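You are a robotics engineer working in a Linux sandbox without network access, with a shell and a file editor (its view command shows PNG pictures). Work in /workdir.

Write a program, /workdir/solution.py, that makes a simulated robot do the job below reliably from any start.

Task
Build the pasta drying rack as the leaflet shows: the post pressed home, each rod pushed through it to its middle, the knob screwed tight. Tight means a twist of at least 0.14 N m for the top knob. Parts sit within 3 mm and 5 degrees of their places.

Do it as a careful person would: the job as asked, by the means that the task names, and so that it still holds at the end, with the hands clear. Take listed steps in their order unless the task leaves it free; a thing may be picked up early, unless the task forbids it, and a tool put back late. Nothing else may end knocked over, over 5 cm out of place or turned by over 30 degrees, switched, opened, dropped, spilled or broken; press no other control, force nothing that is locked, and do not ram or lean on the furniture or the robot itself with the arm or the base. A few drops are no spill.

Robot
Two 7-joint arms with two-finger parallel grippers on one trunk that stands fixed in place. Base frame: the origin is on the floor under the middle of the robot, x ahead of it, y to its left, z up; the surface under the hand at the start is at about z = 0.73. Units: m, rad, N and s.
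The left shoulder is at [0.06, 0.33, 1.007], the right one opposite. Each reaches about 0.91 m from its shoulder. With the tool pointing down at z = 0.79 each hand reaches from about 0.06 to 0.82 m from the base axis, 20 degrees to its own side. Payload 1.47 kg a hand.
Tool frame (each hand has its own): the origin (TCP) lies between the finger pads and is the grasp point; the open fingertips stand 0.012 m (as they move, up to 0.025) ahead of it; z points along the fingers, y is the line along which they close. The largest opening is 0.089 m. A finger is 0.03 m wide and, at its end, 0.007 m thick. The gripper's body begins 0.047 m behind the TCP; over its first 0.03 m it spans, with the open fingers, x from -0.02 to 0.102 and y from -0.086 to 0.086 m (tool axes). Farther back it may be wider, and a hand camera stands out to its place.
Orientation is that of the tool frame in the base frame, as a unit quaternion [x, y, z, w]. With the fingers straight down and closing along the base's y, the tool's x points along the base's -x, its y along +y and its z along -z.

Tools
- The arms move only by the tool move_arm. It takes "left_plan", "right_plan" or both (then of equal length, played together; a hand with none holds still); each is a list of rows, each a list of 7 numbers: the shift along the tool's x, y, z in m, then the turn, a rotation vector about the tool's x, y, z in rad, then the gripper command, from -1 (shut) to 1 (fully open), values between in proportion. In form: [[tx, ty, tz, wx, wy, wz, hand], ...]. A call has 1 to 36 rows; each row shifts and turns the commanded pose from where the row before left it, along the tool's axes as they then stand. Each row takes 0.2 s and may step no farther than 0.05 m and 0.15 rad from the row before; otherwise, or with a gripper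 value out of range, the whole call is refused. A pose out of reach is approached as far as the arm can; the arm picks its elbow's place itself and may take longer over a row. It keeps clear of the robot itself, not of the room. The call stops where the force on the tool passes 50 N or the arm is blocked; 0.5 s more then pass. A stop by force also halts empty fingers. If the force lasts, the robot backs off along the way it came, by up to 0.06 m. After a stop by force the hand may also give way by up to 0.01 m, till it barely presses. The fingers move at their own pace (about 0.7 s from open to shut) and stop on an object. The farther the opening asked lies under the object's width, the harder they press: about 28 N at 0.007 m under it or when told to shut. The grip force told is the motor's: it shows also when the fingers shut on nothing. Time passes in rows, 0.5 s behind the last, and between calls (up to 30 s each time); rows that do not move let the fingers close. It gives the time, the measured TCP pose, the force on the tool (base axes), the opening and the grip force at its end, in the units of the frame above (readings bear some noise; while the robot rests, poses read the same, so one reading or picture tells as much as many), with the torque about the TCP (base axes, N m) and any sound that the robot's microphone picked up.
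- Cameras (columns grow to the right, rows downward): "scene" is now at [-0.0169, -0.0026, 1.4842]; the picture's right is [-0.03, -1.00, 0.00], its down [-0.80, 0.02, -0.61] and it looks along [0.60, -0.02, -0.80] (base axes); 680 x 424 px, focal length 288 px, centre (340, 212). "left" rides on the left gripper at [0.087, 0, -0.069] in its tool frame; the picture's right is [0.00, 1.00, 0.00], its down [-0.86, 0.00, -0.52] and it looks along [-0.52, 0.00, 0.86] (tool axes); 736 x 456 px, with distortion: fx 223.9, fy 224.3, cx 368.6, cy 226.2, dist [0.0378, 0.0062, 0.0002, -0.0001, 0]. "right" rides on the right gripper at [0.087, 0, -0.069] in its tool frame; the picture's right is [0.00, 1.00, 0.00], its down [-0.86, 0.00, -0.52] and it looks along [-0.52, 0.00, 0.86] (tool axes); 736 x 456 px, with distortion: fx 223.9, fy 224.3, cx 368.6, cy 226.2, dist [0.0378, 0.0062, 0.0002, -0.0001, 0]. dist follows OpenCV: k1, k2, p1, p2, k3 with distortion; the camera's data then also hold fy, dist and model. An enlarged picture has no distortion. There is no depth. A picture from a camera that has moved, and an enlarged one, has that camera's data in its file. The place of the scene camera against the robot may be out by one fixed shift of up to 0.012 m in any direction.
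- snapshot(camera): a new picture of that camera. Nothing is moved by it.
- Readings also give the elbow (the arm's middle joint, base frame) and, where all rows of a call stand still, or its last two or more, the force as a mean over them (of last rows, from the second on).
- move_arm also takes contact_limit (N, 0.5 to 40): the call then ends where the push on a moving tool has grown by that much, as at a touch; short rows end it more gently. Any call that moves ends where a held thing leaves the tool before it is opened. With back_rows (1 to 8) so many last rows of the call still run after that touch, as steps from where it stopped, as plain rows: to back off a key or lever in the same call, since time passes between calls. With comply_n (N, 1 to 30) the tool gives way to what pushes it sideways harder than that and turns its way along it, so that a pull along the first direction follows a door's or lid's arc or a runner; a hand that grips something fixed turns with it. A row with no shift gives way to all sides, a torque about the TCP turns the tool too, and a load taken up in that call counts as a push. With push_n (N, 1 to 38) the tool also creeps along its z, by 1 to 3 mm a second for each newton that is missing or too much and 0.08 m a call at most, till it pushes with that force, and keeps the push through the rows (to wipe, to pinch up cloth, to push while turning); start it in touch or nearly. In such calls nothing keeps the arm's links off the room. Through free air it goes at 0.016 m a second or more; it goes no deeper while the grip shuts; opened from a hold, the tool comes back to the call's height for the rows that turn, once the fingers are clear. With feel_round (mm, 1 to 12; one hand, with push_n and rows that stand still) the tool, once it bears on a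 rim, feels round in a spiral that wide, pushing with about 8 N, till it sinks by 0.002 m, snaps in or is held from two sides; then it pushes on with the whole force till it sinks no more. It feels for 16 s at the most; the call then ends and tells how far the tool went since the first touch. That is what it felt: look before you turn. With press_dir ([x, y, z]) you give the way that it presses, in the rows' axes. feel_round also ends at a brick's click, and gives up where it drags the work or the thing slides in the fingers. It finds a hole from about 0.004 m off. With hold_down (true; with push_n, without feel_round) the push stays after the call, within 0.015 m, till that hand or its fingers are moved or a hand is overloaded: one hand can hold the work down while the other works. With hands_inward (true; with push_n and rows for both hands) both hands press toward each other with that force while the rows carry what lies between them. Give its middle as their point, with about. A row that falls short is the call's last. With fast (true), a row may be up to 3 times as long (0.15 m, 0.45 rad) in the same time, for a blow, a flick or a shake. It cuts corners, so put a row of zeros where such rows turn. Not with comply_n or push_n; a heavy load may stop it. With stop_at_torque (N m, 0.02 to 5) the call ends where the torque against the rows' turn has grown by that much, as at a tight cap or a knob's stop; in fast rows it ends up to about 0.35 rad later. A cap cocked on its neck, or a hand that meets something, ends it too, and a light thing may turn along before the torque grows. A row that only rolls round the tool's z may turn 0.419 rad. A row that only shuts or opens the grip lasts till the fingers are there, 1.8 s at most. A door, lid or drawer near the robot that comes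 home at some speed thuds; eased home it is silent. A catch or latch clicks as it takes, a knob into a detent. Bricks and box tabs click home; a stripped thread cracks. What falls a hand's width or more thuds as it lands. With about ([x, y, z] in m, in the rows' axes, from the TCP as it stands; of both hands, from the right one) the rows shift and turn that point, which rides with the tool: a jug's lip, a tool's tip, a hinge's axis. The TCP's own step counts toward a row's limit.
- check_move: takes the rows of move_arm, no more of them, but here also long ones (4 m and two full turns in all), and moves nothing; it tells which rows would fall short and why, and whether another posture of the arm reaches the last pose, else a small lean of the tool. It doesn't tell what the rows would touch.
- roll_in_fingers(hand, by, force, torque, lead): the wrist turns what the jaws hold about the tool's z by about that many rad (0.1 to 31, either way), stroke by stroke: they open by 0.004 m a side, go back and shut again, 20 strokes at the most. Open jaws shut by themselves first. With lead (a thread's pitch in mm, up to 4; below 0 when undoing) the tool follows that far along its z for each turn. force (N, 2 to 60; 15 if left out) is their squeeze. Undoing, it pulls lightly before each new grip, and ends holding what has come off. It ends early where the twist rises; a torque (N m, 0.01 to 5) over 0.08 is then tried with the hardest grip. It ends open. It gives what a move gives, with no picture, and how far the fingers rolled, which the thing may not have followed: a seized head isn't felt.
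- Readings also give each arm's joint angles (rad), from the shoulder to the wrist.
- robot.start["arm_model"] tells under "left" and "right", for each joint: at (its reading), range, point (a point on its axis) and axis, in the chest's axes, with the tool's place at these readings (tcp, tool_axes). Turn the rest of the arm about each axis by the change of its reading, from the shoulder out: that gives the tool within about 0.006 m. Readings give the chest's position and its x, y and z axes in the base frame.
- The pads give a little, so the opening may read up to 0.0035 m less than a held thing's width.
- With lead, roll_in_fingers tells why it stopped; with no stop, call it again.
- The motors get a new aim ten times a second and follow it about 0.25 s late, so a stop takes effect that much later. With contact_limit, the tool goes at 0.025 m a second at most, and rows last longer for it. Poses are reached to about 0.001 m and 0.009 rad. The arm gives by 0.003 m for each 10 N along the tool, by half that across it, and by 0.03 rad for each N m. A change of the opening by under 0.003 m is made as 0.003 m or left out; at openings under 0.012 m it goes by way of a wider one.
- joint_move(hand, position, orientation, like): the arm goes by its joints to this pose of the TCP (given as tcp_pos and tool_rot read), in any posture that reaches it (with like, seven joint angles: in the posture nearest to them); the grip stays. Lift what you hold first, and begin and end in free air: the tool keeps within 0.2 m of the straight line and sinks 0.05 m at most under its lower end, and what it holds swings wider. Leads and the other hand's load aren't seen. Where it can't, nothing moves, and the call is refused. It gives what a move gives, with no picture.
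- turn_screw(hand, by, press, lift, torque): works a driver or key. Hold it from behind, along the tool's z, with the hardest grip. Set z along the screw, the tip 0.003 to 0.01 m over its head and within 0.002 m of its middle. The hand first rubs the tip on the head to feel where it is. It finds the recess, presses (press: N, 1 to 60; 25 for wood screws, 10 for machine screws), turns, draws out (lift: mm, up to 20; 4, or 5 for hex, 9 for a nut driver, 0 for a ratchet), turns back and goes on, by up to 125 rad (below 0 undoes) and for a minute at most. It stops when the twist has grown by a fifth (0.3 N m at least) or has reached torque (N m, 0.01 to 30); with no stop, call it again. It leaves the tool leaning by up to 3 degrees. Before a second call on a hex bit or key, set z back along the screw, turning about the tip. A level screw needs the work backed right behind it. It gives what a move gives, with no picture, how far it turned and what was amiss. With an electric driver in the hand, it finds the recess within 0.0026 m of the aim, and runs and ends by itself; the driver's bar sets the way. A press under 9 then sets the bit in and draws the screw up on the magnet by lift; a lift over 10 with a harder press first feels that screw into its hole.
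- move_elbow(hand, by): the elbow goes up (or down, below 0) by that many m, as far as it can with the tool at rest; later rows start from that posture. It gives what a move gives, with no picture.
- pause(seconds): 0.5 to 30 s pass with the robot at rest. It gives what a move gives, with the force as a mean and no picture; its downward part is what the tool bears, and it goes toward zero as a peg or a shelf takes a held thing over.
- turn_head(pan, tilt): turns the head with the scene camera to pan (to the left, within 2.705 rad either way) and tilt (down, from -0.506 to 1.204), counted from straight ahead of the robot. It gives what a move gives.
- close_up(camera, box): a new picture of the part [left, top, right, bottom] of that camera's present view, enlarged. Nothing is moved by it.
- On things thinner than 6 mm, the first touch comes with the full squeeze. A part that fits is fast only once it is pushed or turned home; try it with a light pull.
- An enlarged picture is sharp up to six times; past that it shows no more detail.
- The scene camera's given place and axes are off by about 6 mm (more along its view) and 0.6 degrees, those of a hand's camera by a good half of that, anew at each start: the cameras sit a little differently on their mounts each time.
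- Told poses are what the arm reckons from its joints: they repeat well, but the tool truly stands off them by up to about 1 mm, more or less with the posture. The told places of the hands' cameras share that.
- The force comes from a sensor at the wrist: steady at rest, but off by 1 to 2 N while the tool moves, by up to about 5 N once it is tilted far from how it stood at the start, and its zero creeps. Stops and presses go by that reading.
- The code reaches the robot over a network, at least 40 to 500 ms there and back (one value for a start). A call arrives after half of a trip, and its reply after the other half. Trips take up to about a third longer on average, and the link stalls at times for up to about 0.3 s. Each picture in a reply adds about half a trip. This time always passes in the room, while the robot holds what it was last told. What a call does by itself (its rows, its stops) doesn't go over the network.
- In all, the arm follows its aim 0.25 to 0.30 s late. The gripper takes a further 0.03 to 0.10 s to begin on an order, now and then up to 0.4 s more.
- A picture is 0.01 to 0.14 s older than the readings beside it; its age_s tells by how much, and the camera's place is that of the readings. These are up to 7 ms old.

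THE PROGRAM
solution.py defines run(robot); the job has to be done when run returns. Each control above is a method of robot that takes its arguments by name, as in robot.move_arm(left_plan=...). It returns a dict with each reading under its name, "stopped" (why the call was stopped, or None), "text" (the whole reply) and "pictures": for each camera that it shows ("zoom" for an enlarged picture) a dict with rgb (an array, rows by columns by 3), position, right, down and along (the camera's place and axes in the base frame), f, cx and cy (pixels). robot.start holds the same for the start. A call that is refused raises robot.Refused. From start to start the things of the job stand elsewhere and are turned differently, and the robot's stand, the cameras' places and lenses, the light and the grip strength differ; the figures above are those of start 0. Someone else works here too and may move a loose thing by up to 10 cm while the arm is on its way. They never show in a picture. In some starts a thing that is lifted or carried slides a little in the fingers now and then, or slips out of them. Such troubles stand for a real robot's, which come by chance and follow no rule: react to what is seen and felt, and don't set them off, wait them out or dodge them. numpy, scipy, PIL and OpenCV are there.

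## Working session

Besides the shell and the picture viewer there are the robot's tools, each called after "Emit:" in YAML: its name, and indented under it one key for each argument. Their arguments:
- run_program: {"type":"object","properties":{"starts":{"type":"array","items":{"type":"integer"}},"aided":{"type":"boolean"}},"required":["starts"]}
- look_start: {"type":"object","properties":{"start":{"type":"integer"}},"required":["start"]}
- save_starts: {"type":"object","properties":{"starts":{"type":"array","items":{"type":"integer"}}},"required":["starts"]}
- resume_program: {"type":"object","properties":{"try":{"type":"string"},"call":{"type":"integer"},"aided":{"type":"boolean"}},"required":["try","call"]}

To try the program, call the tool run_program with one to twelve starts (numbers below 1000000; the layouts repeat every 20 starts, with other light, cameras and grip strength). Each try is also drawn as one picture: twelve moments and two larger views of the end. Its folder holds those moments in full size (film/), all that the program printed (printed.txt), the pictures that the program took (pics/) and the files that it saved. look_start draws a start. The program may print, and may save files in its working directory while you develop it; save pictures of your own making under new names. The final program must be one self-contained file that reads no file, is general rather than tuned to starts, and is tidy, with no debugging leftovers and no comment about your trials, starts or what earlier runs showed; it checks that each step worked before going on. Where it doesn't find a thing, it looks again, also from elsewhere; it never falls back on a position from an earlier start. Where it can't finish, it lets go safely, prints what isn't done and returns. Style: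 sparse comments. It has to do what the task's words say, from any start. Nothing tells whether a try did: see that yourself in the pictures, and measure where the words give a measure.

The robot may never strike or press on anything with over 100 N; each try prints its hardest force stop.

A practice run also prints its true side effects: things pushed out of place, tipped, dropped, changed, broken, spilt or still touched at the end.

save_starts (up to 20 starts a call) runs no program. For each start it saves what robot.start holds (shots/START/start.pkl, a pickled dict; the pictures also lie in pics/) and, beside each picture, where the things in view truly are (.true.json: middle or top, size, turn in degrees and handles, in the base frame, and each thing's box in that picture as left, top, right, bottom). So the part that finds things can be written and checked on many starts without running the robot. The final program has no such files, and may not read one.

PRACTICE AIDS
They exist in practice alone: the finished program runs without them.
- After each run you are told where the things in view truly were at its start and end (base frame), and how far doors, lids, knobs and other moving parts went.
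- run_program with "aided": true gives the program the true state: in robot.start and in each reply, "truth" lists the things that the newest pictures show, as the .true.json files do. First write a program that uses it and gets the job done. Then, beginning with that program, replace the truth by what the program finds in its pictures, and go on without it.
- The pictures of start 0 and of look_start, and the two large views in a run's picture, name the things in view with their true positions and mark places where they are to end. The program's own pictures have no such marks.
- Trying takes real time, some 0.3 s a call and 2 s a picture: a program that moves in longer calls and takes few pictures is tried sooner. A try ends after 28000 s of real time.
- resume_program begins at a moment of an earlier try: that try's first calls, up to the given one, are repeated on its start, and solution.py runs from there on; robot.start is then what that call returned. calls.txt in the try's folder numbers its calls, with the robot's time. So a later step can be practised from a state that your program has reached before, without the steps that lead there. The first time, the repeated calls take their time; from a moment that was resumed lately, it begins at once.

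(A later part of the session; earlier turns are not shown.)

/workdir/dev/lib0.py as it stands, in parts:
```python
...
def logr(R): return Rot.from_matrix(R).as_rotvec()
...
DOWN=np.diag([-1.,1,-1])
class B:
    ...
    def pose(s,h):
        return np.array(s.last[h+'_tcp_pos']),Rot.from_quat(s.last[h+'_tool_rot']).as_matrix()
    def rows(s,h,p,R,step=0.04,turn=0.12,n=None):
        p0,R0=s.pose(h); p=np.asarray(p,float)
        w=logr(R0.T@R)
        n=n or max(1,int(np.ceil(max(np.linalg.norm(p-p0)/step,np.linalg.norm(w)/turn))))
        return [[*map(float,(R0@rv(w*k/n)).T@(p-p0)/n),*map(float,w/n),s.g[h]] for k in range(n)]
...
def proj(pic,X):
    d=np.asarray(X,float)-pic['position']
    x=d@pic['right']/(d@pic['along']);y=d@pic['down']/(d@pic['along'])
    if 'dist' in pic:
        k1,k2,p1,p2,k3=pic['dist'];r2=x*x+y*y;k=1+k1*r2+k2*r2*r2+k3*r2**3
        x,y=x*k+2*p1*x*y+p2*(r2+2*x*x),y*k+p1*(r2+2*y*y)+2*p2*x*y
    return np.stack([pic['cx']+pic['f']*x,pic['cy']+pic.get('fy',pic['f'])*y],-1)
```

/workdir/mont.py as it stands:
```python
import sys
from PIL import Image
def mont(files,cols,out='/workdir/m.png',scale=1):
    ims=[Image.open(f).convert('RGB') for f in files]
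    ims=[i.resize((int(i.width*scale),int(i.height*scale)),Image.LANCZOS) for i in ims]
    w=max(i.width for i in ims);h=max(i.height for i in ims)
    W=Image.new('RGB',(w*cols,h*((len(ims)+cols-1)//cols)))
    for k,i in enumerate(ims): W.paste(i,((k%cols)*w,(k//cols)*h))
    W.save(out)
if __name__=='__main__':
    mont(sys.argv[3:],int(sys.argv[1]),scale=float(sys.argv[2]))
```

View /workdir/m.png

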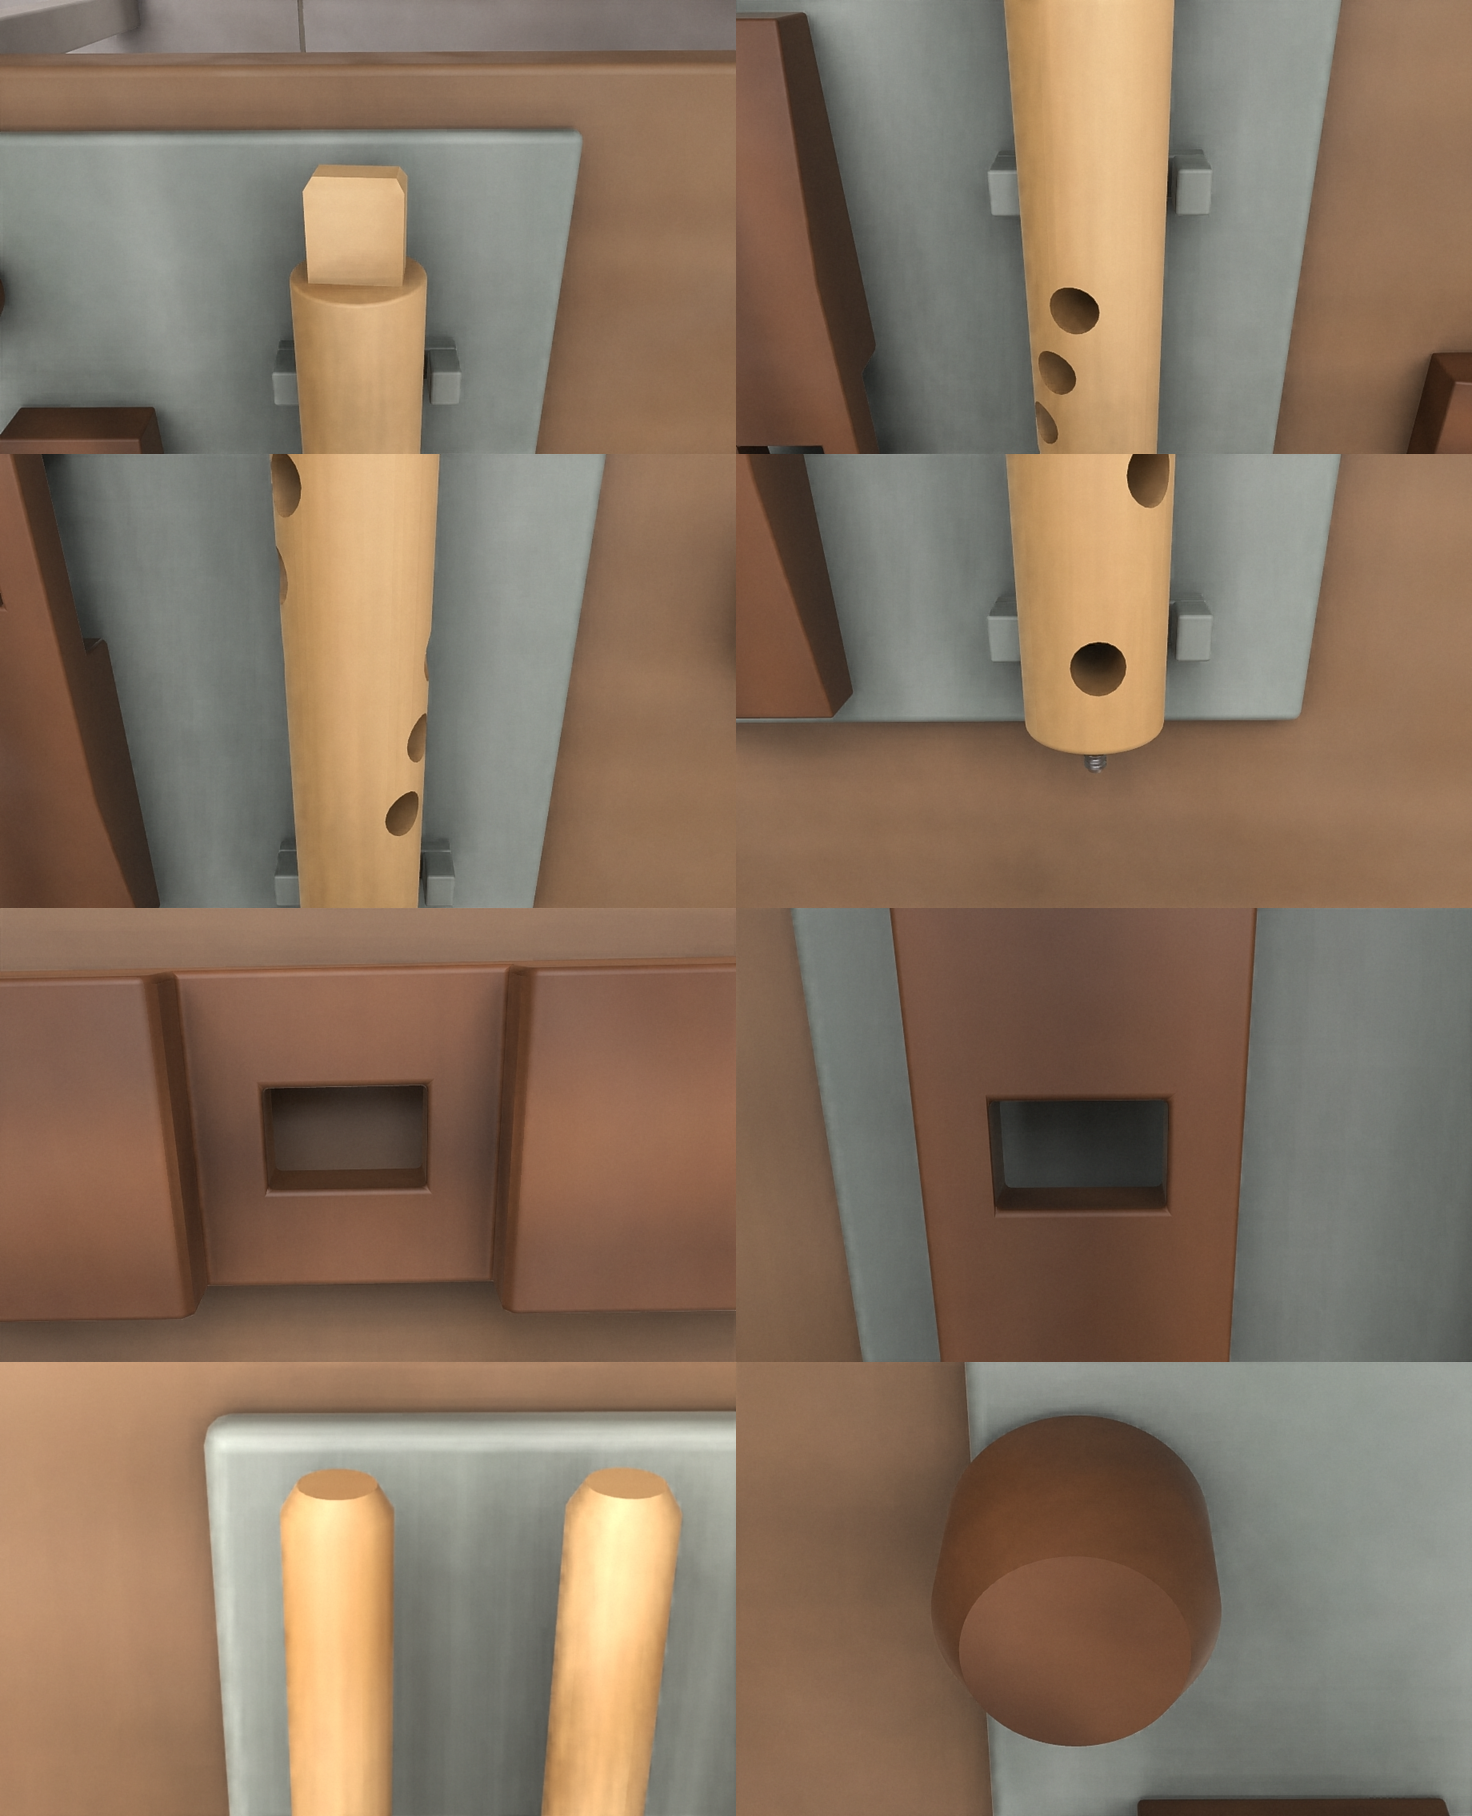

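```bash
cd /workdir/runs/003*; python3 ../../mont.py 2 1 post1.png foot0.png rod0.png rodz1.png; python3 - <<'EOF'
import pickle,numpy as np,glob
from scipy.spatial.transform import Rotation as Rot
np.set_printoptions(precision=4,suppress=True)
for f in ['post0','postz0','post1','post2','post3','foot0','cross0','knob0','rod0']:
    d=pickle.load(open(f+'.pkl','rb')); h='left' if f[0]=='r' else 'right'
    s=d['state'];R=Rot.from_quat(s[h+'_tool_rot']).as_matrix();p=np.array(s[h+'_tcp_pos'])
    print(f,R.T@(d['position']-p),R.T@d['right'],R.T@d['down'],R.T@d['along'],d['f'],d['cx'],d['cy'])
for i in range(20):
    s=pickle.load(open(f'/workdir/shots/{i}/start.pkl','rb'))
    for h in ['left','right']:
        d=s['pictures'][h];R=Rot.from_quat(s[h+'_tool_rot']).as_matrix();p=np.array(s[h+'_tcp_pos'])
        if i<6: print(i,h,R.T@(d['position']-p),R.T@d['right'],R.T@d['along'],d['f'],d['fy'],d['cx'],d['cy'],d['dist'],d['rgb'].shape)
    print(i,s['pictures']['scene']['f'],s['pictures']['scene']['rgb'].shape,s['pictures']['left']['f'],s['pictures']['left']['rgb'].shape,end=';')
EOF
```

```text
post0 [ 0.0866  0.0012 -0.0689] [0.0015 1.     0.0002] [-0.8573  0.0013 -0.5149] [-0.5149  0.0006  0.8573] 223.9 368.6 226.2
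postz0 [ 0.0861  0.0012 -0.0692] [0.0014 1.     0.0007] [-0.8579  0.0015 -0.5138] [-0.5138  0.0001  0.858 ] 676.8 371.3 347.3
post1 [ 0.0874  0.0002 -0.0683] [ 0.0015  1.     -0.0016] [-0.8537  0.0005 -0.5208] [-0.5208  0.0022  0.8537] 223.9 368.6 226.2
post2 [ 0.0872 -0.0001 -0.0686] [-0.0007  1.     -0.0005] [-0.8545 -0.0008 -0.5194] [-0.5194  0.      0.8545] 223.9 368.6 226.2
post3 [ 0.0869  0.0003 -0.0676] [ 0.0018  1.     -0.0005] [-0.8539  0.0011 -0.5206] [-0.5206  0.0013  0.8539] 223.9 368.6 226.2
foot0 [ 0.0865  0.0002 -0.0684] [ 0.0003  1.     -0.0016] [-0.8552 -0.0006 -0.5183] [-0.5183  0.0016  0.8552] 223.9 368.6 226.2
cross0 [ 0.0867  0.0002 -0.0685] [ 0.0008  1.     -0.0008] [-0.8552  0.0003 -0.5183] [-0.5183  0.001   0.8552] 223.9 368.6 226.2
knob0 [ 0.0866  0.0003 -0.0684] [ 0.0005  1.     -0.0009] [-0.8553 -0.     -0.5181] [-0.5181  0.001   0.8553] 223.9 368.6 226.2
rod0 [ 0.0873 -0.0003 -0.0694] [-0.0003  1.     -0.0005] [-0.8548 -0.0005 -0.519 ] [-0.519   0.0003  0.8548] 223.9 368.6 226.2
0 left [ 0.0868  0.0004 -0.0696] [-0.0007  1.     -0.001 ] [-0.517   0.0005  0.8559] 223.9 224.3 368.6 226.2 [ 0.0378  0.0062  0.0002 -0.0001  0.    ] (456, 736, 3)
0 right [ 0.0865 -0.     -0.0684] [-0.0003  1.     -0.0001] [-0.5173  0.      0.8558] 223.9 224.3 368.6 226.2 [ 0.0378  0.0062  0.0002 -0.0001  0.    ] (456, 736, 3)
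0 287.8 (424, 680, 3) 223.9 (456, 736, 3);1 left [ 0.0864  0.0004 -0.0696] [-0.0007  1.     -0.0007] [-0.5172  0.0001  0.8559] 223.9 224.3 368.6 226.2 [ 0.0378  0.0062  0.0002 -0.0001  0.    ] (456, 736, 3)
1 right [ 0.0863  0.0001 -0.0687] [-0.0004  1.     -0.0005] [-0.5171  0.0003  0.8559] 223.9 224.3 368.6 226.2 [ 0.0378  0.0062  0.0002 -0.0001  0.    ] (456, 736, 3)
1 268.7 (424, 680, 3) 223.9 (456, 736, 3);2 left [ 0.0867  0.0001 -0.0695] [0.0011 1.     0.0013] [-0.5175 -0.0006  0.8557] 223.9 224.3 368.6 226.2 [ 0.0378  0.0062  0.0002 -0.0001  0.    ] (456, 736, 3)
2 right [ 0.0864 -0.0002 -0.0682] [0.0003 1.     0.0019] [-0.5173 -0.0014  0.8558] 223.9 224.3 368.6 226.2 [ 0.0378  0.0062  0.0002 -0.0001  0.    ] (456, 736, 3)
2 319.3 (424, 680, 3) 223.9 (456, 736, 3);3 left [ 0.0862 -0.0002 -0.0696] [0.0008 1.     0.0004] [-0.516   0.0001  0.8566] 223.9 224.3 368.6 226.2 [ 0.0378  0.0062  0.0002 -0.0001  0.    ] (456, 736, 3)
3 right [ 0.0871  0.0001 -0.0685] [0.002  1.     0.0007] [-0.5164  0.0004  0.8564] 223.9 224.3 368.6 226.2 [ 0.0378  0.0062  0.0002 -0.0001  0.    ] (456, 736, 3)
3 340.3 (424, 680, 3) 223.9 (456, 736, 3);4 left [ 0.0864  0.0001 -0.0698] [0.0017 1.     0.0004] [-0.5163  0.0005  0.8563] 223.9 224.3 368.6 226.2 [ 0.0378  0.0062  0.0002 -0.0001  0.    ] (456, 736, 3)
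4 right [ 0.0868 -0.0002 -0.0685] [ 0.0026  1.     -0.0001] [-0.5168  0.0013  0.8561] 223.9 224.3 368.6 226.2 [ 0.0378  0.0062  0.0002 -0.0001  0.    ] (456, 736, 3)
4 267.7 (424, 680, 3) 223.9 (456, 736, 3);5 left [ 0.0872  0.     -0.0696] [0.0003 1.     0.0002] [-0.5161 -0.0001  0.8566] 223.9 224.3 368.6 226.2 [ 0.0378  0.0062  0.0002 -0.0001  0.    ] (456, 736, 3)
5 right [ 0.0864  0.0001 -0.0683] [0.0001 1.     0.0011] [-0.5157 -0.0009  0.8567] 223.9 224.3 368.6 226.2 [ 0.0378  0.0062  0.0002 -0.0001  0.    ] (456, 736, 3)
5 287.2 (424, 680, 3) 223.9 (456, 736, 3);6 277.3 (424, 680, 3) 223.9 (456, 736, 3);7 323.6 (424, 680, 3) 223.9 (456, 736, 3);8 269.2 (424, 680, 3) 223.9 (456, 736, 3);9 315.1 (424, 680, 3) 223.9 (456, 736, 3);10 305.5 (424, 680, 3) 223.9 (456, 736, 3);11 278.1 (424, 680, 3) 223.9 (456, 736, 3);12 308.7 (424, 680, 3) 223.9 (456, 736, 3);13 350.8 (424, 680, 3) 223.9 (456, 736, 3);14 288.9 (424, 680, 3) 223.9 (456, 736, 3);15 307.6 (424, 680, 3) 223.9 (456, 736, 3);16 278.7 (424, 680, 3) 223.9 (456, 736, 3);17 329.4 (424, 680, 3) 223.9 (456, 736, 3);18 253.2 (424, 680, 3) 223.9 (456, 736, 3);19 272.1 (424, 680, 3) 223.9 (456, 736, 3);
```

View /workdir/m.png

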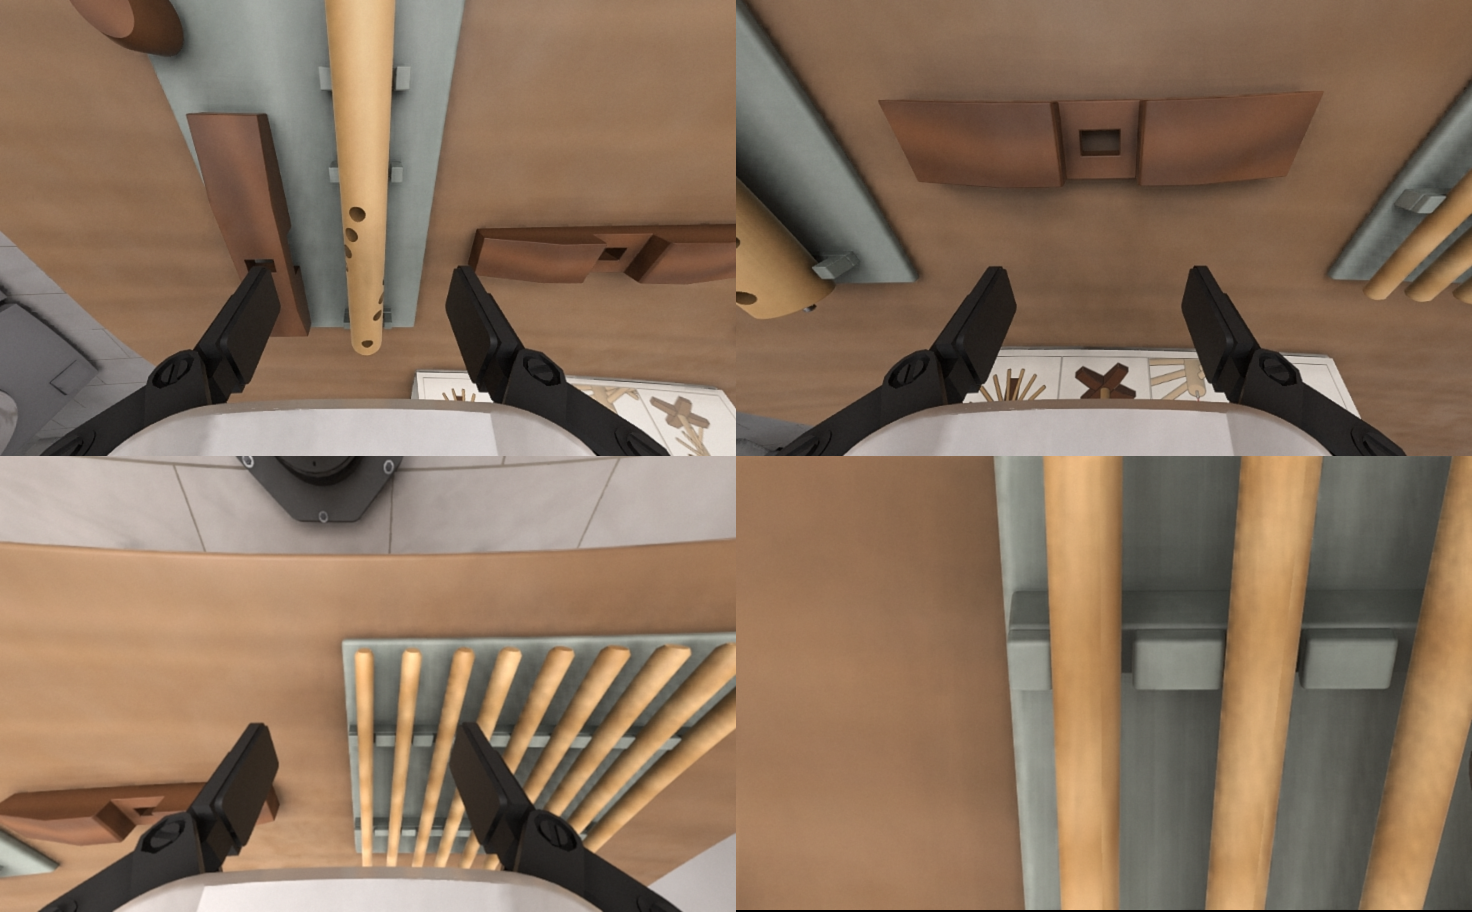

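```bash
cd /workdir; cat dev/lib0.py > solution.py; cat >> solution.py <<'EOF'
def run(robot):
    b=B(robot)
    np.set_printoptions(precision=2,suppress=True,linewidth=200)
    out=open('log.txt','w')
    P=np.array([0.5,0.1,0.95]);R=DOWN
    def rep(tag,r):
        b.last=r
        p,Rr=b.pose('left')
        print(tag,r['t'],(p-P)*1000,logr(Rr@R.T)*1000,r['left_joint angles'],file=out)
    rep('go',robot.move_arm(left_plan=b.rows('left',P,R)))
    for i in range(3): rep('pause',robot.pause(seconds=0.5))
    for i in range(2):
        c=robot.snapshot(camera='left')['pictures']['left'];print(c['position'].tolist(),c['right'].tolist(),c['along'].tolist(),file=out)
    for i in range(3): rep('zero',robot.move_arm(left_plan=[[0]*6+[1]]))
    for i in range(8): rep('x+.3',robot.move_arm(left_plan=[[-0.0003,0,0,0,0,0,1]]))
    for i in range(8): rep('x-.3',robot.move_arm(left_plan=[[0.0003,0,0,0,0,0,1]]))
    for i in range(6): rep('wy+2',robot.move_arm(left_plan=[[0,0,0,0,0.002,0,1]]))
    for i in range(6): rep('wy-2',robot.move_arm(left_plan=[[0,0,0,0,-0.002,0,1]]))
    for i in range(4):
        rep('out',robot.move_arm(left_plan=[[0,0.04,0,0,0,0,1]]*3))
        rep('back',robot.move_arm(left_plan=[[0,-0.04,0,0,0,0,1]]*3))
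    for i in range(4): rep('corr',robot.move_arm(left_plan=b.rows('left',P,R)))
    rep('out',robot.move_arm(left_plan=[[0,0.04,0,0,0,0,1]]*3+[[0]*6+[1]]*4))
    rep('pause',robot.pause(seconds=2))
    rep('back',robot.move_arm(left_plan=[[0,-0.004,0,0,0,0,1]]*30))
    rep('pause',robot.pause(seconds=2))
    out.close()
EOF
```

```text
(no output)
```

Emit:
run_program:
  starts: [7]

```text
start 7: the program ran to its end; ended at 63 s after 53 calls; force stops 0; side effects: none; picture: runs/004_start7/film.png
truly, at the start (base frame, m): lower rack foot middle [0.52, -0.096, 0.745], turned -89.0 degrees; notched cross foot middle [0.516, -0.421, 0.753], turned -90.0 degrees; drying rod middle [0.49, 0.364, 0.754], turned 0.0 degrees; drying rod middle [0.49, 0.334, 0.754], turned 0.0 degrees; drying rod middle [0.49, 0.304, 0.754], turned 0.0 degrees; drying rod middle [0.49, 0.274, 0.754], turned 0.0 degrees; drying rod middle [0.49, 0.244, 0.754], turned 0.0 degrees; drying rod middle [0.49, 0.214, 0.754], turned 0.0 degrees; drying rod middle [0.49, 0.186, 0.754], turned 0.0 degrees; drying rod middle [0.49, 0.154, 0.754], turned 0.0 degrees; drying rod middle [0.49, 0.124, 0.754], turned 0.0 degrees; drilled post middle [0.479, -0.328, 0.762], turned -90.0 degrees; top knob middle [0.349, -0.452, 0.753], turned -105.0 degrees; post board middle [0.476, -0.366, 0.744], turned -90.0 degrees; rod board middle [0.49, 0.245, 0.741], turned -90.0 degrees; pasta rack leaflet middle [0.854, -0.044, 0.863], turned -91.0 degrees
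truly, at the end (base frame, m): lower rack foot middle [0.52, -0.096, 0.745], turned -89.0 degrees; notched cross foot middle [0.516, -0.421, 0.753], turned -90.0 degrees; drying rod middle [0.49, 0.364, 0.754], turned 0.0 degrees; drying rod middle [0.49, 0.334, 0.754], turned 0.0 degrees; drying rod middle [0.49, 0.304, 0.754], turned 0.0 degrees; drying rod middle [0.49, 0.274, 0.754], turned 0.0 degrees; drying rod middle [0.49, 0.244, 0.754], turned 0.0 degrees; drying rod middle [0.49, 0.214, 0.754], turned 0.0 degrees; drying rod middle [0.49, 0.186, 0.754], turned 0.0 degrees; drying rod middle [0.49, 0.154, 0.754], turned 0.0 degrees; drying rod middle [0.49, 0.124, 0.754], turned 0.0 degrees; drilled post middle [0.479, -0.328, 0.762], turned -90.0 degrees; top knob middle [0.349, -0.452, 0.753], turned -105.0 degrees; rod board middle [0.49, 0.245, 0.741], turned -90.0 degrees; post board middle [0.476, -0.366, 0.744], turned -90.0 degrees; pasta rack leaflet middle [0.854, -0.044, 0.863], turned -91.0 degrees
```

```bash
cd /workdir/runs/004*; cat log.txt
```

```text
go 1.8 [ 0.4  0.  -0.4] [ 2.  2. -4.] [0.705, 0.11, -0.232, 1.962, 0.028, 1.075, -2.684]
pause 2.9 [0.1 0.1 0.1] [ 0.  0. -4.] [0.705, 0.108, -0.232, 1.963, 0.028, 1.073, -2.684]
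pause 4.1 [0.1 0.1 0. ] [ 0.  0. -4.] [0.705, 0.108, -0.232, 1.963, 0.028, 1.073, -2.684]
pause 5.3 [0.1 0.1 0.1] [ 0.  0. -4.] [0.705, 0.108, -0.232, 1.963, 0.028, 1.073, -2.684]
[0.4135, 0.1001, 1.0199] [0.0019, 1.0, 0.0016] [0.5175, 0.0004, -0.8557]
[0.4135, 0.1001, 1.0199] [0.0019, 1.0, 0.0016] [0.5175, 0.0004, -0.8557]
zero 6.7 [0.1 0.1 0. ] [ 0.  2. -4.] [0.705, 0.108, -0.232, 1.963, 0.028, 1.073, -2.684]
zero 7.6 [0.1 0.1 0. ] [ 0.  0. -4.] [0.705, 0.108, -0.232, 1.963, 0.028, 1.073, -2.684]
zero 8.5 [0.1 0.1 0. ] [ 0.  0. -4.] [0.705, 0.108, -0.232, 1.963, 0.028, 1.073, -2.684]
x+.3 9.3 [0.1 0.1 0.1] [ 0.  0. -4.] [0.705, 0.108, -0.232, 1.963, 0.028, 1.073, -2.684]
x+.3 10.2 [0.1 0.1 0. ] [ 0.  2. -4.] [0.705, 0.108, -0.232, 1.963, 0.028, 1.073, -2.684]
x+.3 11.1 [1.4 0.2 0.3] [ 0.  0. -2.] [0.703, 0.112, -0.232, 1.96, 0.03, 1.075, -2.686]
x+.3 12.0 [1.3 0.1 0.2] [ 0.  2. -4.] [0.703, 0.112, -0.232, 1.96, 0.028, 1.075, -2.686]
x+.3 12.9 [1.3 0.1 0.3] [ 0.  0. -4.] [0.703, 0.112, -0.232, 1.96, 0.028, 1.075, -2.686]
x+.3 13.7 [2.3 0.2 0.4] [ 0.  2. -2.] [0.703, 0.115, -0.232, 1.957, 0.03, 1.075, -2.686]
x+.3 14.6 [2.2 0.2 0.4] [ 0.  0. -4.] [0.703, 0.115, -0.232, 1.957, 0.03, 1.075, -2.686]
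x+.3 15.5 [2.2 0.2 0.4] [ 0.  0. -4.] [0.703, 0.115, -0.232, 1.957, 0.03, 1.075, -2.686]
x-.3 16.4 [2.2 0.2 0.4] [ 0.  0. -4.] [0.703, 0.115, -0.232, 1.957, 0.03, 1.075, -2.686]
x-.3 17.2 [2.2 0.2 0.4] [ 0.  0. -4.] [0.703, 0.115, -0.232, 1.957, 0.03, 1.075, -2.686]
x-.3 18.1 [2.2 0.2 0.4] [ 0.  0. -4.] [0.703, 0.115, -0.232, 1.957, 0.03, 1.075, -2.686]
x-.3 19.0 [1.2 0.1 0.1] [ 0.  0. -4.] [0.703, 0.112, -0.232, 1.96, 0.028, 1.075, -2.686]
x-.3 19.9 [1.3 0.1 0.2] [ 0.  0. -4.] [0.703, 0.112, -0.232, 1.96, 0.028, 1.075, -2.686]
x-.3 20.8 [1.2 0.1 0.2] [ 0.  2. -4.] [0.703, 0.112, -0.232, 1.96, 0.028, 1.075, -2.686]
x-.3 21.6 [0.3 0.  0.1] [ 0.  2. -4.] [0.703, 0.108, -0.232, 1.963, 0.028, 1.073, -2.684]
x-.3 22.5 [0.5 0.1 0.2] [ 0.  0. -4.] [0.703, 0.108, -0.232, 1.963, 0.028, 1.073, -2.684]
wy+2 23.4 [0.5 0.1 0.2] [ 0.  2. -4.] [0.703, 0.108, -0.232, 1.963, 0.028, 1.073, -2.684]
wy+2 24.3 [0.5 0.1 0.2] [ 0.  0. -4.] [0.703, 0.108, -0.232, 1.963, 0.028, 1.073, -2.684]
wy+2 25.1 [0.5 0.1 0.2] [ 0.  0. -4.] [0.703, 0.108, -0.232, 1.963, 0.028, 1.073, -2.684]
wy+2 26.0 [0.4 0.3 0.3] [2. 6. 4.] [0.703, 0.112, -0.232, 1.957, 0.031, 1.082, -2.681]
wy+2 26.9 [ 0.1 -0.1  0.4] [2. 6. 2.] [0.703, 0.112, -0.232, 1.958, 0.031, 1.08, -2.681]
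wy+2 27.8 [ 0.2 -0.1  0.3] [2. 6. 2.] [0.703, 0.112, -0.232, 1.958, 0.031, 1.08, -2.681]
wy-2 28.7 [ 0.2 -0.1  0.3] [2. 6. 2.] [0.703, 0.112, -0.232, 1.958, 0.031, 1.08, -2.681]
wy-2 29.6 [ 0.2 -0.1  0.3] [2. 6. 2.] [0.703, 0.112, -0.232, 1.958, 0.031, 1.08, -2.681]
wy-2 30.5 [ 0.2 -0.1  0.3] [2. 6. 2.] [0.703, 0.112, -0.232, 1.958, 0.031, 1.08, -2.681]
wy-2 31.3 [ 0.2 -0.1  0.3] [2. 6. 2.] [0.703, 0.112, -0.232, 1.958, 0.031, 1.08, -2.681]
wy-2 32.3 [ 0.2 -0.1  0.3] [2. 6. 2.] [0.703, 0.112, -0.232, 1.958, 0.031, 1.08, -2.681]
wy-2 33.2 [0.3 0.  0.1] [ 0. -4.  2.] [0.705, 0.106, -0.23, 1.967, 0.026, 1.068, -2.677]
out 34.6 [ -0.1 120.2   0. ] [-2. -4.  2.] [0.571, -0.04, -0.323, 2.135, -0.012, 1.04, -2.887]
back 35.9 [ 0.2 -0.6  0.1] [ 2. -4.  4.] [0.67, 0.106, -0.194, 1.965, 0.019, 1.07, -2.67]
out 37.2 [  0.  120.    0.5] [-2. -4.  2.] [0.536, -0.038, -0.29, 2.135, -0.01, 1.042, -2.887]
back 38.5 [-0.1 -0.5  0.4] [ 4. -2.  2.] [0.639, 0.105, -0.161, 1.965, 0.016, 1.072, -2.667]
out 39.7 [ -0.8 120.7   0.3] [-2. -4.  2.] [0.504, -0.042, -0.257, 2.138, -0.01, 1.04, -2.889]
back 41.0 [ 0.2 -0.6  0.5] [ 2. -4.  2.] [0.607, 0.106, -0.129, 1.963, 0.012, 1.072, -2.665]
out 42.3 [ -0.3 120.4   0.4] [-2. -4.  2.] [0.473, -0.04, -0.227, 2.135, -0.009, 1.042, -2.89]
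back 44.3 [ 0.   1.2 -0.5] [ 0. -2.  2.] [0.578, 0.103, -0.099, 1.97, 0.01, 1.066, -2.667]
corr 46.0 [-0.2 -1.2  0.7] [ 0. -2.  2.] [0.579, 0.105, -0.098, 1.965, 0.01, 1.07, -2.663]
corr 46.9 [0.  0.5 0.1] [0. 6. 0.] [0.576, 0.108, -0.099, 1.962, 0.014, 1.079, -2.67]
corr 47.8 [ 0.6  0.4 -0.2] [ 0. -2.  2.] [0.576, 0.105, -0.099, 1.967, 0.01, 1.068, -2.667]
corr 48.6 [-0.5 -0.6 -0.3] [ 0. -2.  2.] [0.578, 0.103, -0.098, 1.969, 0.01, 1.068, -2.663]
out 50.7 [  0.1 119.5   0.2] [ 2. -2. -2.] [0.445, -0.035, -0.195, 2.131, -0.01, 1.044, -2.89]
pause 53.4 [  0.1 119.4   0.2] [ 2. -2. -2.] [0.445, -0.035, -0.195, 2.131, -0.01, 1.044, -2.89]
back 60.1 [-0.3 -0.5 -0.1] [ 2. -2. -2.] [0.552, 0.103, -0.07, 1.967, 0.005, 1.07, -2.665]
pause 62.8 [-0.2 -0.2 -0.1] [ 2. -2. -2.] [0.552, 0.103, -0.07, 1.969, 0.005, 1.07, -2.665]
```

```bash
cd /workdir; cat > dev/kin.py <<'EOF'
import numpy as np,pickle
from scipy.spatial.transform import Rotation as Rot
from scipy.optimize import least_squares
def rv(w): return Rot.from_rotvec(np.asarray(w,float)).as_matrix()
def logr(R): return Rot.from_matrix(R).as_rotvec()
def rz(a): return rv([0,0,a])
DOWN=np.diag([-1.,1,-1])
S=pickle.load(open('/workdir/shots/0/start.pkl','rb'))
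def rod(a,t):
    K=np.array([[0,-a[2],a[1]],[a[2],0,-a[0]],[-a[1],a[0],0]])
    return np.eye(3)+np.sin(t)*K+(1-np.cos(t))*K@K
def fk(h,q):
    m=S['arm_model'][h];R=np.eye(3);t=np.array([0,0,1.007]);P=[];A=[]
    for i in range(7):
        p=np.array(m['point'][i]);a=np.array(m['axis'][i]);a=a/np.linalg.norm(a)
        P.append(R@p+t);A.append(R@a)
        Q=rod(a,q[i]-m['at'][i]);t=t+R@(p-Q@p);R=R@Q
    return R@np.array(m['tcp'])+t,R@np.array(m['tool_axes']).T,np.array(P),np.array(A)
RNG=np.array(S['arm_model']['left']['range'])
def ik(h,p,R,q,it=40):
    q=np.array(q,float)
    for k in range(it):
        t,Q,P,A=fk(h,q)
        e=np.r_[p-t,0.3*logr(R@Q.T)]
        if np.linalg.norm(e)<1e-4: break
        J=np.vstack([np.cross(A,t-P).T,0.3*A.T])
        d=J.T@np.linalg.solve(J@J.T+1e-4*np.eye(6),e)
        q+=d*min(1,0.5/np.abs(d).max())
    else: return None
    q=(q-RNG.mean(1)+np.pi)%(2*np.pi)-np.pi+RNG.mean(1)
    return q
def margin(q): return np.minimum(q-RNG[:,0],RNG[:,1]-q).min()
def sols(h,p,R,n=60,seed=0):
    rs=np.random.RandomState(seed);out=[]
    for i in range(n):
        q=ik(h,np.array(p),R,rs.uniform(RNG[:,0],RNG[:,1]))
        if q is not None and margin(q)>0: out.append(q)
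    return out
def tool(az,tilt):
    # az: azimuth of the camera side; tilt>0: fingers point away from the camera side
    return rz(az-np.pi)@rv([0,-tilt,0])@DOWN
if __name__=='__main__':
    np.set_printoptions(precision=2,suppress=True,linewidth=200)
    def show(h,p,R,k=5):
        s=[q for q in sols(h,p,R,120) if abs(q[4])<2.2 and fk(h,q)[2][3][2]>0.95]
        print(h,p,len(s))
        s.sort(key=lambda q:-margin(q))
        for q in s[:1]+s[len(s)//3:][:1]+s[2*len(s)//3:][:1]: print('   ',q,'m %.2f'%margin(q),'elbow',fk(h,q)[2][3],'wrist',fk(h,q)[2][4])
    print(tool(np.pi,0.4))
    for p in [(0.335,0.464,0.765),(0.335,0.33,0.765),(0.335,0.224,0.765),(0.385,0.074,0.765),(0.535,0.024,0.765),(0.535,0.364,0.765)]:
        show('left',p,tool(np.pi,0.4))
EOF
python3 dev/kin.py
```

```text
[[-0.92  0.    0.39]
 [ 0.    1.    0.  ]
 [-0.39  0.   -0.92]]
left (0.335, 0.464, 0.765) 52
    [ 1.12 -0.2  -1.48  2.76  2.13 -0.06  0.61] m 0.40 elbow [0.08 0.4  1.29] wrist [0.3  0.42 1.02]
    [-1.96  0.94  1.62  2.88  1.36 -0.75  1.15] m 0.28 elbow [0.02 0.57 1.18] wrist [0.27 0.39 1.  ]
    [-1.73 -1.42  1.62  2.96  1.99  1.41  1.53] m 0.19 elbow [0.16 0.05 1.05] wrist [0.24 0.39 0.99]
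left (0.335, 0.33, 0.765) 27
    [ 1.82 -1.38 -1.64  2.99  1.12 -1.42  1.74] m 0.17 elbow [0.18 0.6  1.06] wrist [0.23 0.26 0.99]
    [-2.19  0.92  1.55  3.04 -1.98  0.7  -1.99] m 0.12 elbow [-0.03  0.55  1.18] wrist [0.21 0.4  0.98]
    [ 2.29  1.53 -1.35  3.11  2.1   1.25  2.27] m 0.05 elbow [-0.1   0.08  1.01] wrist [0.19 0.27 0.97]
left (0.335, 0.224, 0.765) 46
    [ 2.26  0.12 -2.01  2.8  -2.2  -0.01 -0.69] m 0.36 elbow [0.09 0.29 1.3 ] wrist [0.29 0.27 1.02]
    [-0.72  1.24  1.44  2.88  1.2  -1.45  2.22] m 0.21 elbow [0.3  0.48 1.1 ] wrist [0.2  0.16 0.97]
    [ 0.35  0.03  0.48  3.04  1.   -0.36  2.96] m 0.10 elbow [0.1  0.29 1.3 ] wrist [0.17 0.21 0.96]
left (0.385, 0.074, 0.765) 45
    [ 1.74  0.68 -1.18  2.27 -2.16 -0.41 -0.13] m 0.89 elbow [0.07 0.13 1.22] wrist [0.36 0.08 1.02]
    [-0.78  1.46  1.53  2.57 -1.94  1.55 -1.33] m 0.59 elbow [0.3  0.5  1.04] wrist [0.31 0.15 1.  ]
    [ 1.82  0.35 -1.03  2.69 -0.16 -0.   -2.12] m 0.47 elbow [0.07 0.2  1.27] wrist [0.25 0.14 0.98]
left (0.535, 0.024, 0.765) 45
    [-0.35  0.89  1.08  2.03 -1.55  0.88 -1.5 ] m 1.13 elbow [0.3  0.37 1.17] wrist [0.44 0.1  0.99]
    [ 1.09  0.56 -0.48  2.16 -0.08  0.17 -2.35] m 0.70 elbow [0.17 0.17 1.23] wrist [0.39 0.08 0.97]
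    [ 1.31  0.64 -0.65  2.14  0.43  0.2  -2.74] m 0.32 elbow [0.14 0.14 1.22] wrist [0.37 0.05 0.97]
left (0.535, 0.364, 0.765) 48
    [ 0.21  0.48 -0.52  2.17 -1.98 -0.34 -1.28] m 0.99 elbow [0.24 0.32 1.25] wrist [0.46 0.44 1.  ]
    [-0.68  0.39  0.41  2.39 -1.31  0.03 -2.15] m 0.77 elbow [0.19 0.41 1.26] wrist [0.4  0.43 0.98]
    [-1.08  1.34  1.46  2.2   1.31 -1.19  1.21] m 0.47 elbow [0.24 0.56 1.07] wrist [0.46 0.29 1.  ]
```

View /workdir/runs/003_start7/film/11_26s.png

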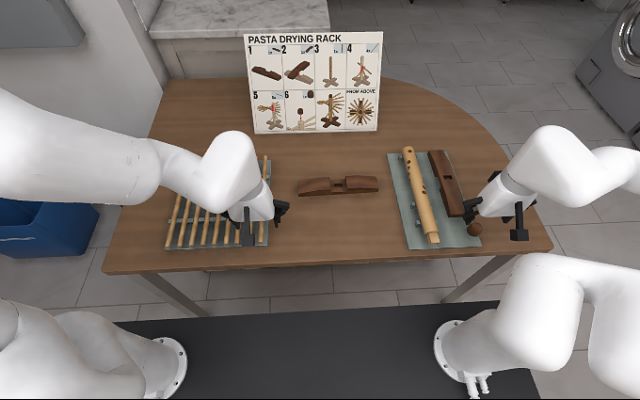

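```bash
cd /workdir; cat > dev/col.py <<'EOF'
import sys; sys.path.insert(0,'/workdir/dev')
from lib0 import *
import json,cv2
np.set_printoptions(precision=2,suppress=True,linewidth=200)
def things(s):
    T={}
    for c in ['scene','left','right']:
        for t in json.load(open(f'/workdir/shots/{s}/pics/000_{c}.true.json'))['things']:
            T.setdefault(t['name'],{})[tuple(t['centre'])]=t
    return {k:list(v.values()) for k,v in T.items()}
def feat(rgb):
    L=np.log(rgb.astype(np.float32)+4)
    return np.stack([L.mean(-1),L[...,0]-L[...,1],L[...,1]-L[...,2]],-1)
if __name__=='__main__':
  for s in range(0,20,2):
    st=pickle.load(open(f'/workdir/shots/{s}/start.pkl','rb'));T=things(s)
    for c in ['scene','left','right']:
        pic=st['pictures'][c];F=feat(cv2.GaussianBlur(pic['rgb'],(0,0),0.7))
        def samp(X):
            uv=np.round(proj(pic,np.array(X))).astype(int);ok=(uv[:,0]>=0)&(uv[:,0]<F.shape[1])&(uv[:,1]>=0)&(uv[:,1]<F.shape[0])
            return np.median(F[uv[ok,1],uv[ok,0]],0) if ok.sum() else np.full(3,np.nan)
        f=T['lower rack foot'][0];fc=np.array(f['centre']);a=np.radians(f['yaw']);d=np.array([np.cos(a),np.sin(a),0])
        tab=samp([[fc[0]+x,fc[1]+y,0.73] for x in(-0.13,-0.1,-0.07) for y in(-0.08,-0.04,0.04,0.08)])
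        ft=samp([fc+d*t+[0,0,0.012] for t in(-0.1,-0.08,-0.06,-0.04,0.04,0.06,0.08,0.1)])
        pc=np.array(T['drilled post'][0]['centre']);po=samp([pc+[t,0,0] for t in np.arange(-0.12,0.03,0.02)])
        bo=samp([pc+[t,0.045,-0.024] for t in np.arange(-0.16,0.1,0.02)])
        print(s,c,'table',tab,'foot',ft-tab,'post',po-tab,'board',bo-tab)
EOF
python3 dev/col.py
```

```text
0 scene table [4.52 0.21 0.24] foot [-0.27  0.07 -0.01] post [ 0.33 -0.02  0.1 ] board [ 0.27 -0.27 -0.18]
0 left table [4.88 0.26 0.27] foot [-0.13  0.06 -0.02] post [ 0.16 -0.    0.1 ] board [ 0.24 -0.25 -0.19]
0 right table [4.67 0.2  0.24] foot [-0.2   0.1   0.01] post [ 0.45 -0.04  0.05] board [ 0.29 -0.27 -0.21]
2 scene table [4.61 0.24 0.28] foot [-0.28  0.08 -0.  ] post [ 0.46 -0.04  0.08] board [ 0.3  -0.28 -0.2 ]
2 left table [4.86 0.27 0.27] foot [-0.24  0.07 -0.03] post [ 0.31 -0.02  0.07] board [ 0.23 -0.26 -0.2 ]
2 right table [4.68 0.21 0.23] foot [-0.26  0.13  0.04] post [ 0.49 -0.06  0.05] board [ 0.28 -0.27 -0.21]
4 scene table [4.42 0.24 0.26] foot [-0.23  0.09  0.  ] post [ 0.4  -0.03  0.09] board [ 0.25 -0.28 -0.21]
4 left table [4.87 0.23 0.23] foot [-0.24  0.1   0.03] post [nan nan nan] board [nan nan nan]
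4 right table [4.75 0.26 0.27] foot [-0.24  0.1   0.02] post [ 0.39 -0.04  0.07] board [ 0.29 -0.28 -0.22]
6 scene table [4.6  0.21 0.21] foot [-0.33  0.07  0.  ] post [ 0.48 -0.03  0.08] board [ 0.26 -0.27 -0.19]
6 left table [4.89 0.16 0.17] foot [-0.13  0.08 -0.03] post [0.06 0.01 0.13] board [ 0.24 -0.24 -0.18]
6 right table [4.76 0.24 0.23] foot [-0.21  0.09  0.02] post [ 0.47 -0.05  0.06] board [ 0.3  -0.27 -0.19]
8 scene table [4.64 0.25 0.25] foot [-0.19  0.05 -0.02] post [ 0.5  -0.04  0.08] board [ 0.29 -0.27 -0.19]
8 left table [4.86 0.19 0.23] foot [-0.19  0.07 -0.03] post [ 0.43 -0.04  0.07] board [ 0.14 -0.25 -0.18]
8 right table [4.78 0.23 0.26] foot [-0.23  0.1   0.  ] post [ 0.43 -0.04  0.05] board [ 0.27 -0.26 -0.21]
10 scene table [4.39 0.24 0.25] foot [-0.37  0.12  0.03] post [ 0.03 -0.07  0.01] board [ 0.03 -0.2  -0.15]
10 left table [4.81 0.18 0.21] foot [-0.21  0.11  0.03] post [ 0.24 -0.01  0.1 ] board [ 0.26 -0.26 -0.19]
10 right table [4.75 0.19 0.23] foot [-0.25  0.11  0.04] post [ 0.47 -0.05  0.06] board [ 0.28 -0.28 -0.2 ]
12 scene table [4.61 0.32 0.32] foot [-0.28  0.08  0.02] post [ 0.02 -0.07  0.03] board [ 0.07 -0.22 -0.15]
12 left table [4.62 0.28 0.29] foot [-0.34  0.08  0.01] post [ 0.34 -0.03  0.09] board [ 0.21 -0.27 -0.19]
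12 right table [4.76 0.27 0.31] foot [-0.24  0.1   0.03] post [ 0.45 -0.05  0.06] board [ 0.26 -0.28 -0.2 ]
14 scene table [4.59 0.26 0.28] foot [-0.17  0.09  0.03] post [ 0.53 -0.04  0.08] board [ 0.32 -0.27 -0.19]
14 left table [4.68 0.3  0.28] foot [-0.15  0.08 -0.01] post [ 0.34 -0.02  0.1 ] board [ 0.26 -0.26 -0.18]
14 right table [4.85 0.33 0.33] foot [-0.13  0.11  0.03] post [ 0.49 -0.2   0.06] board [ 0.35 -0.27 -0.2 ]
16 scene table [4.61 0.25 0.25] foot [-0.26  0.09  0.02] post [ 0.15 -0.03  0.08] board [ 0.06 -0.23 -0.16]
16 left table [4.83 0.29 0.28] foot [-0.16  0.08 -0.02] post [nan nan nan] board [ 0.19 -0.25 -0.19]
16 right table [4.78 0.23 0.24] foot [-0.26  0.12  0.03] post [ 0.43 -0.05  0.05] board [ 0.21 -0.25 -0.2 ]
18 scene table [4.52 0.21 0.2 ] foot [-0.39  0.1  -0.01] post [ 0.49 -0.04  0.07] board [ 0.26 -0.28 -0.2 ]
18 left table [4.72 0.19 0.22] foot [-0.32  0.07 -0.02] post [ 0.43 -0.03  0.06] board [-0.25 -0.27 -0.18]
18 right table [4.73 0.2  0.2 ] foot [-0.29  0.11  0.02] post [ 0.4  -0.03  0.06] board [ 0.27 -0.27 -0.2 ]
```

```bash
cd /workdir; cat > dev/t1.py <<'EOF'
from col import *
out=[]
def vis(rgb,ref=None):
    F=feat(cv2.GaussianBlur(rgb.astype(np.float32),(0,0),1.0))
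    sat=F[...,1]+F[...,2]
    if ref is None:
        m=sat>np.percentile(sat,95)-0.2; ref=np.median(F[m],0)
    D=F-ref
    hue=D[...,1]-D[...,2];s=D[...,1]+D[...,2]
    g=np.clip(128+hue*900,0,255)
    im=np.stack([g,g,g],-1);im[s<-0.22]=(0,0,120)
    return im.astype(np.uint8),ref
for s,c in[(4,'scene'),(6,'left'),(14,'right')]:
    st=pickle.load(open(f'/workdir/shots/{s}/start.pkl','rb'));out.append(vis(st['pictures'][c]['rgb'])[0])
st=pickle.load(open(f'/workdir/shots/7/start.pkl','rb'));ref=vis(st['pictures']['right']['rgb'])[1]
for n in['foot0','post1','postz1']:
    out.append(vis(pickle.load(open(f'/workdir/runs/003_start7/{n}.pkl','rb'))['rgb'],ref)[0])
W=Image.new('RGB',(736*2,456*3))
for k,i in enumerate(out):W.paste(Image.fromarray(i),((k%2)*736,(k//2)*456))
W.save('/workdir/m.png')
EOF
cd dev; python3 t1.py
```

```text
(no output)
```

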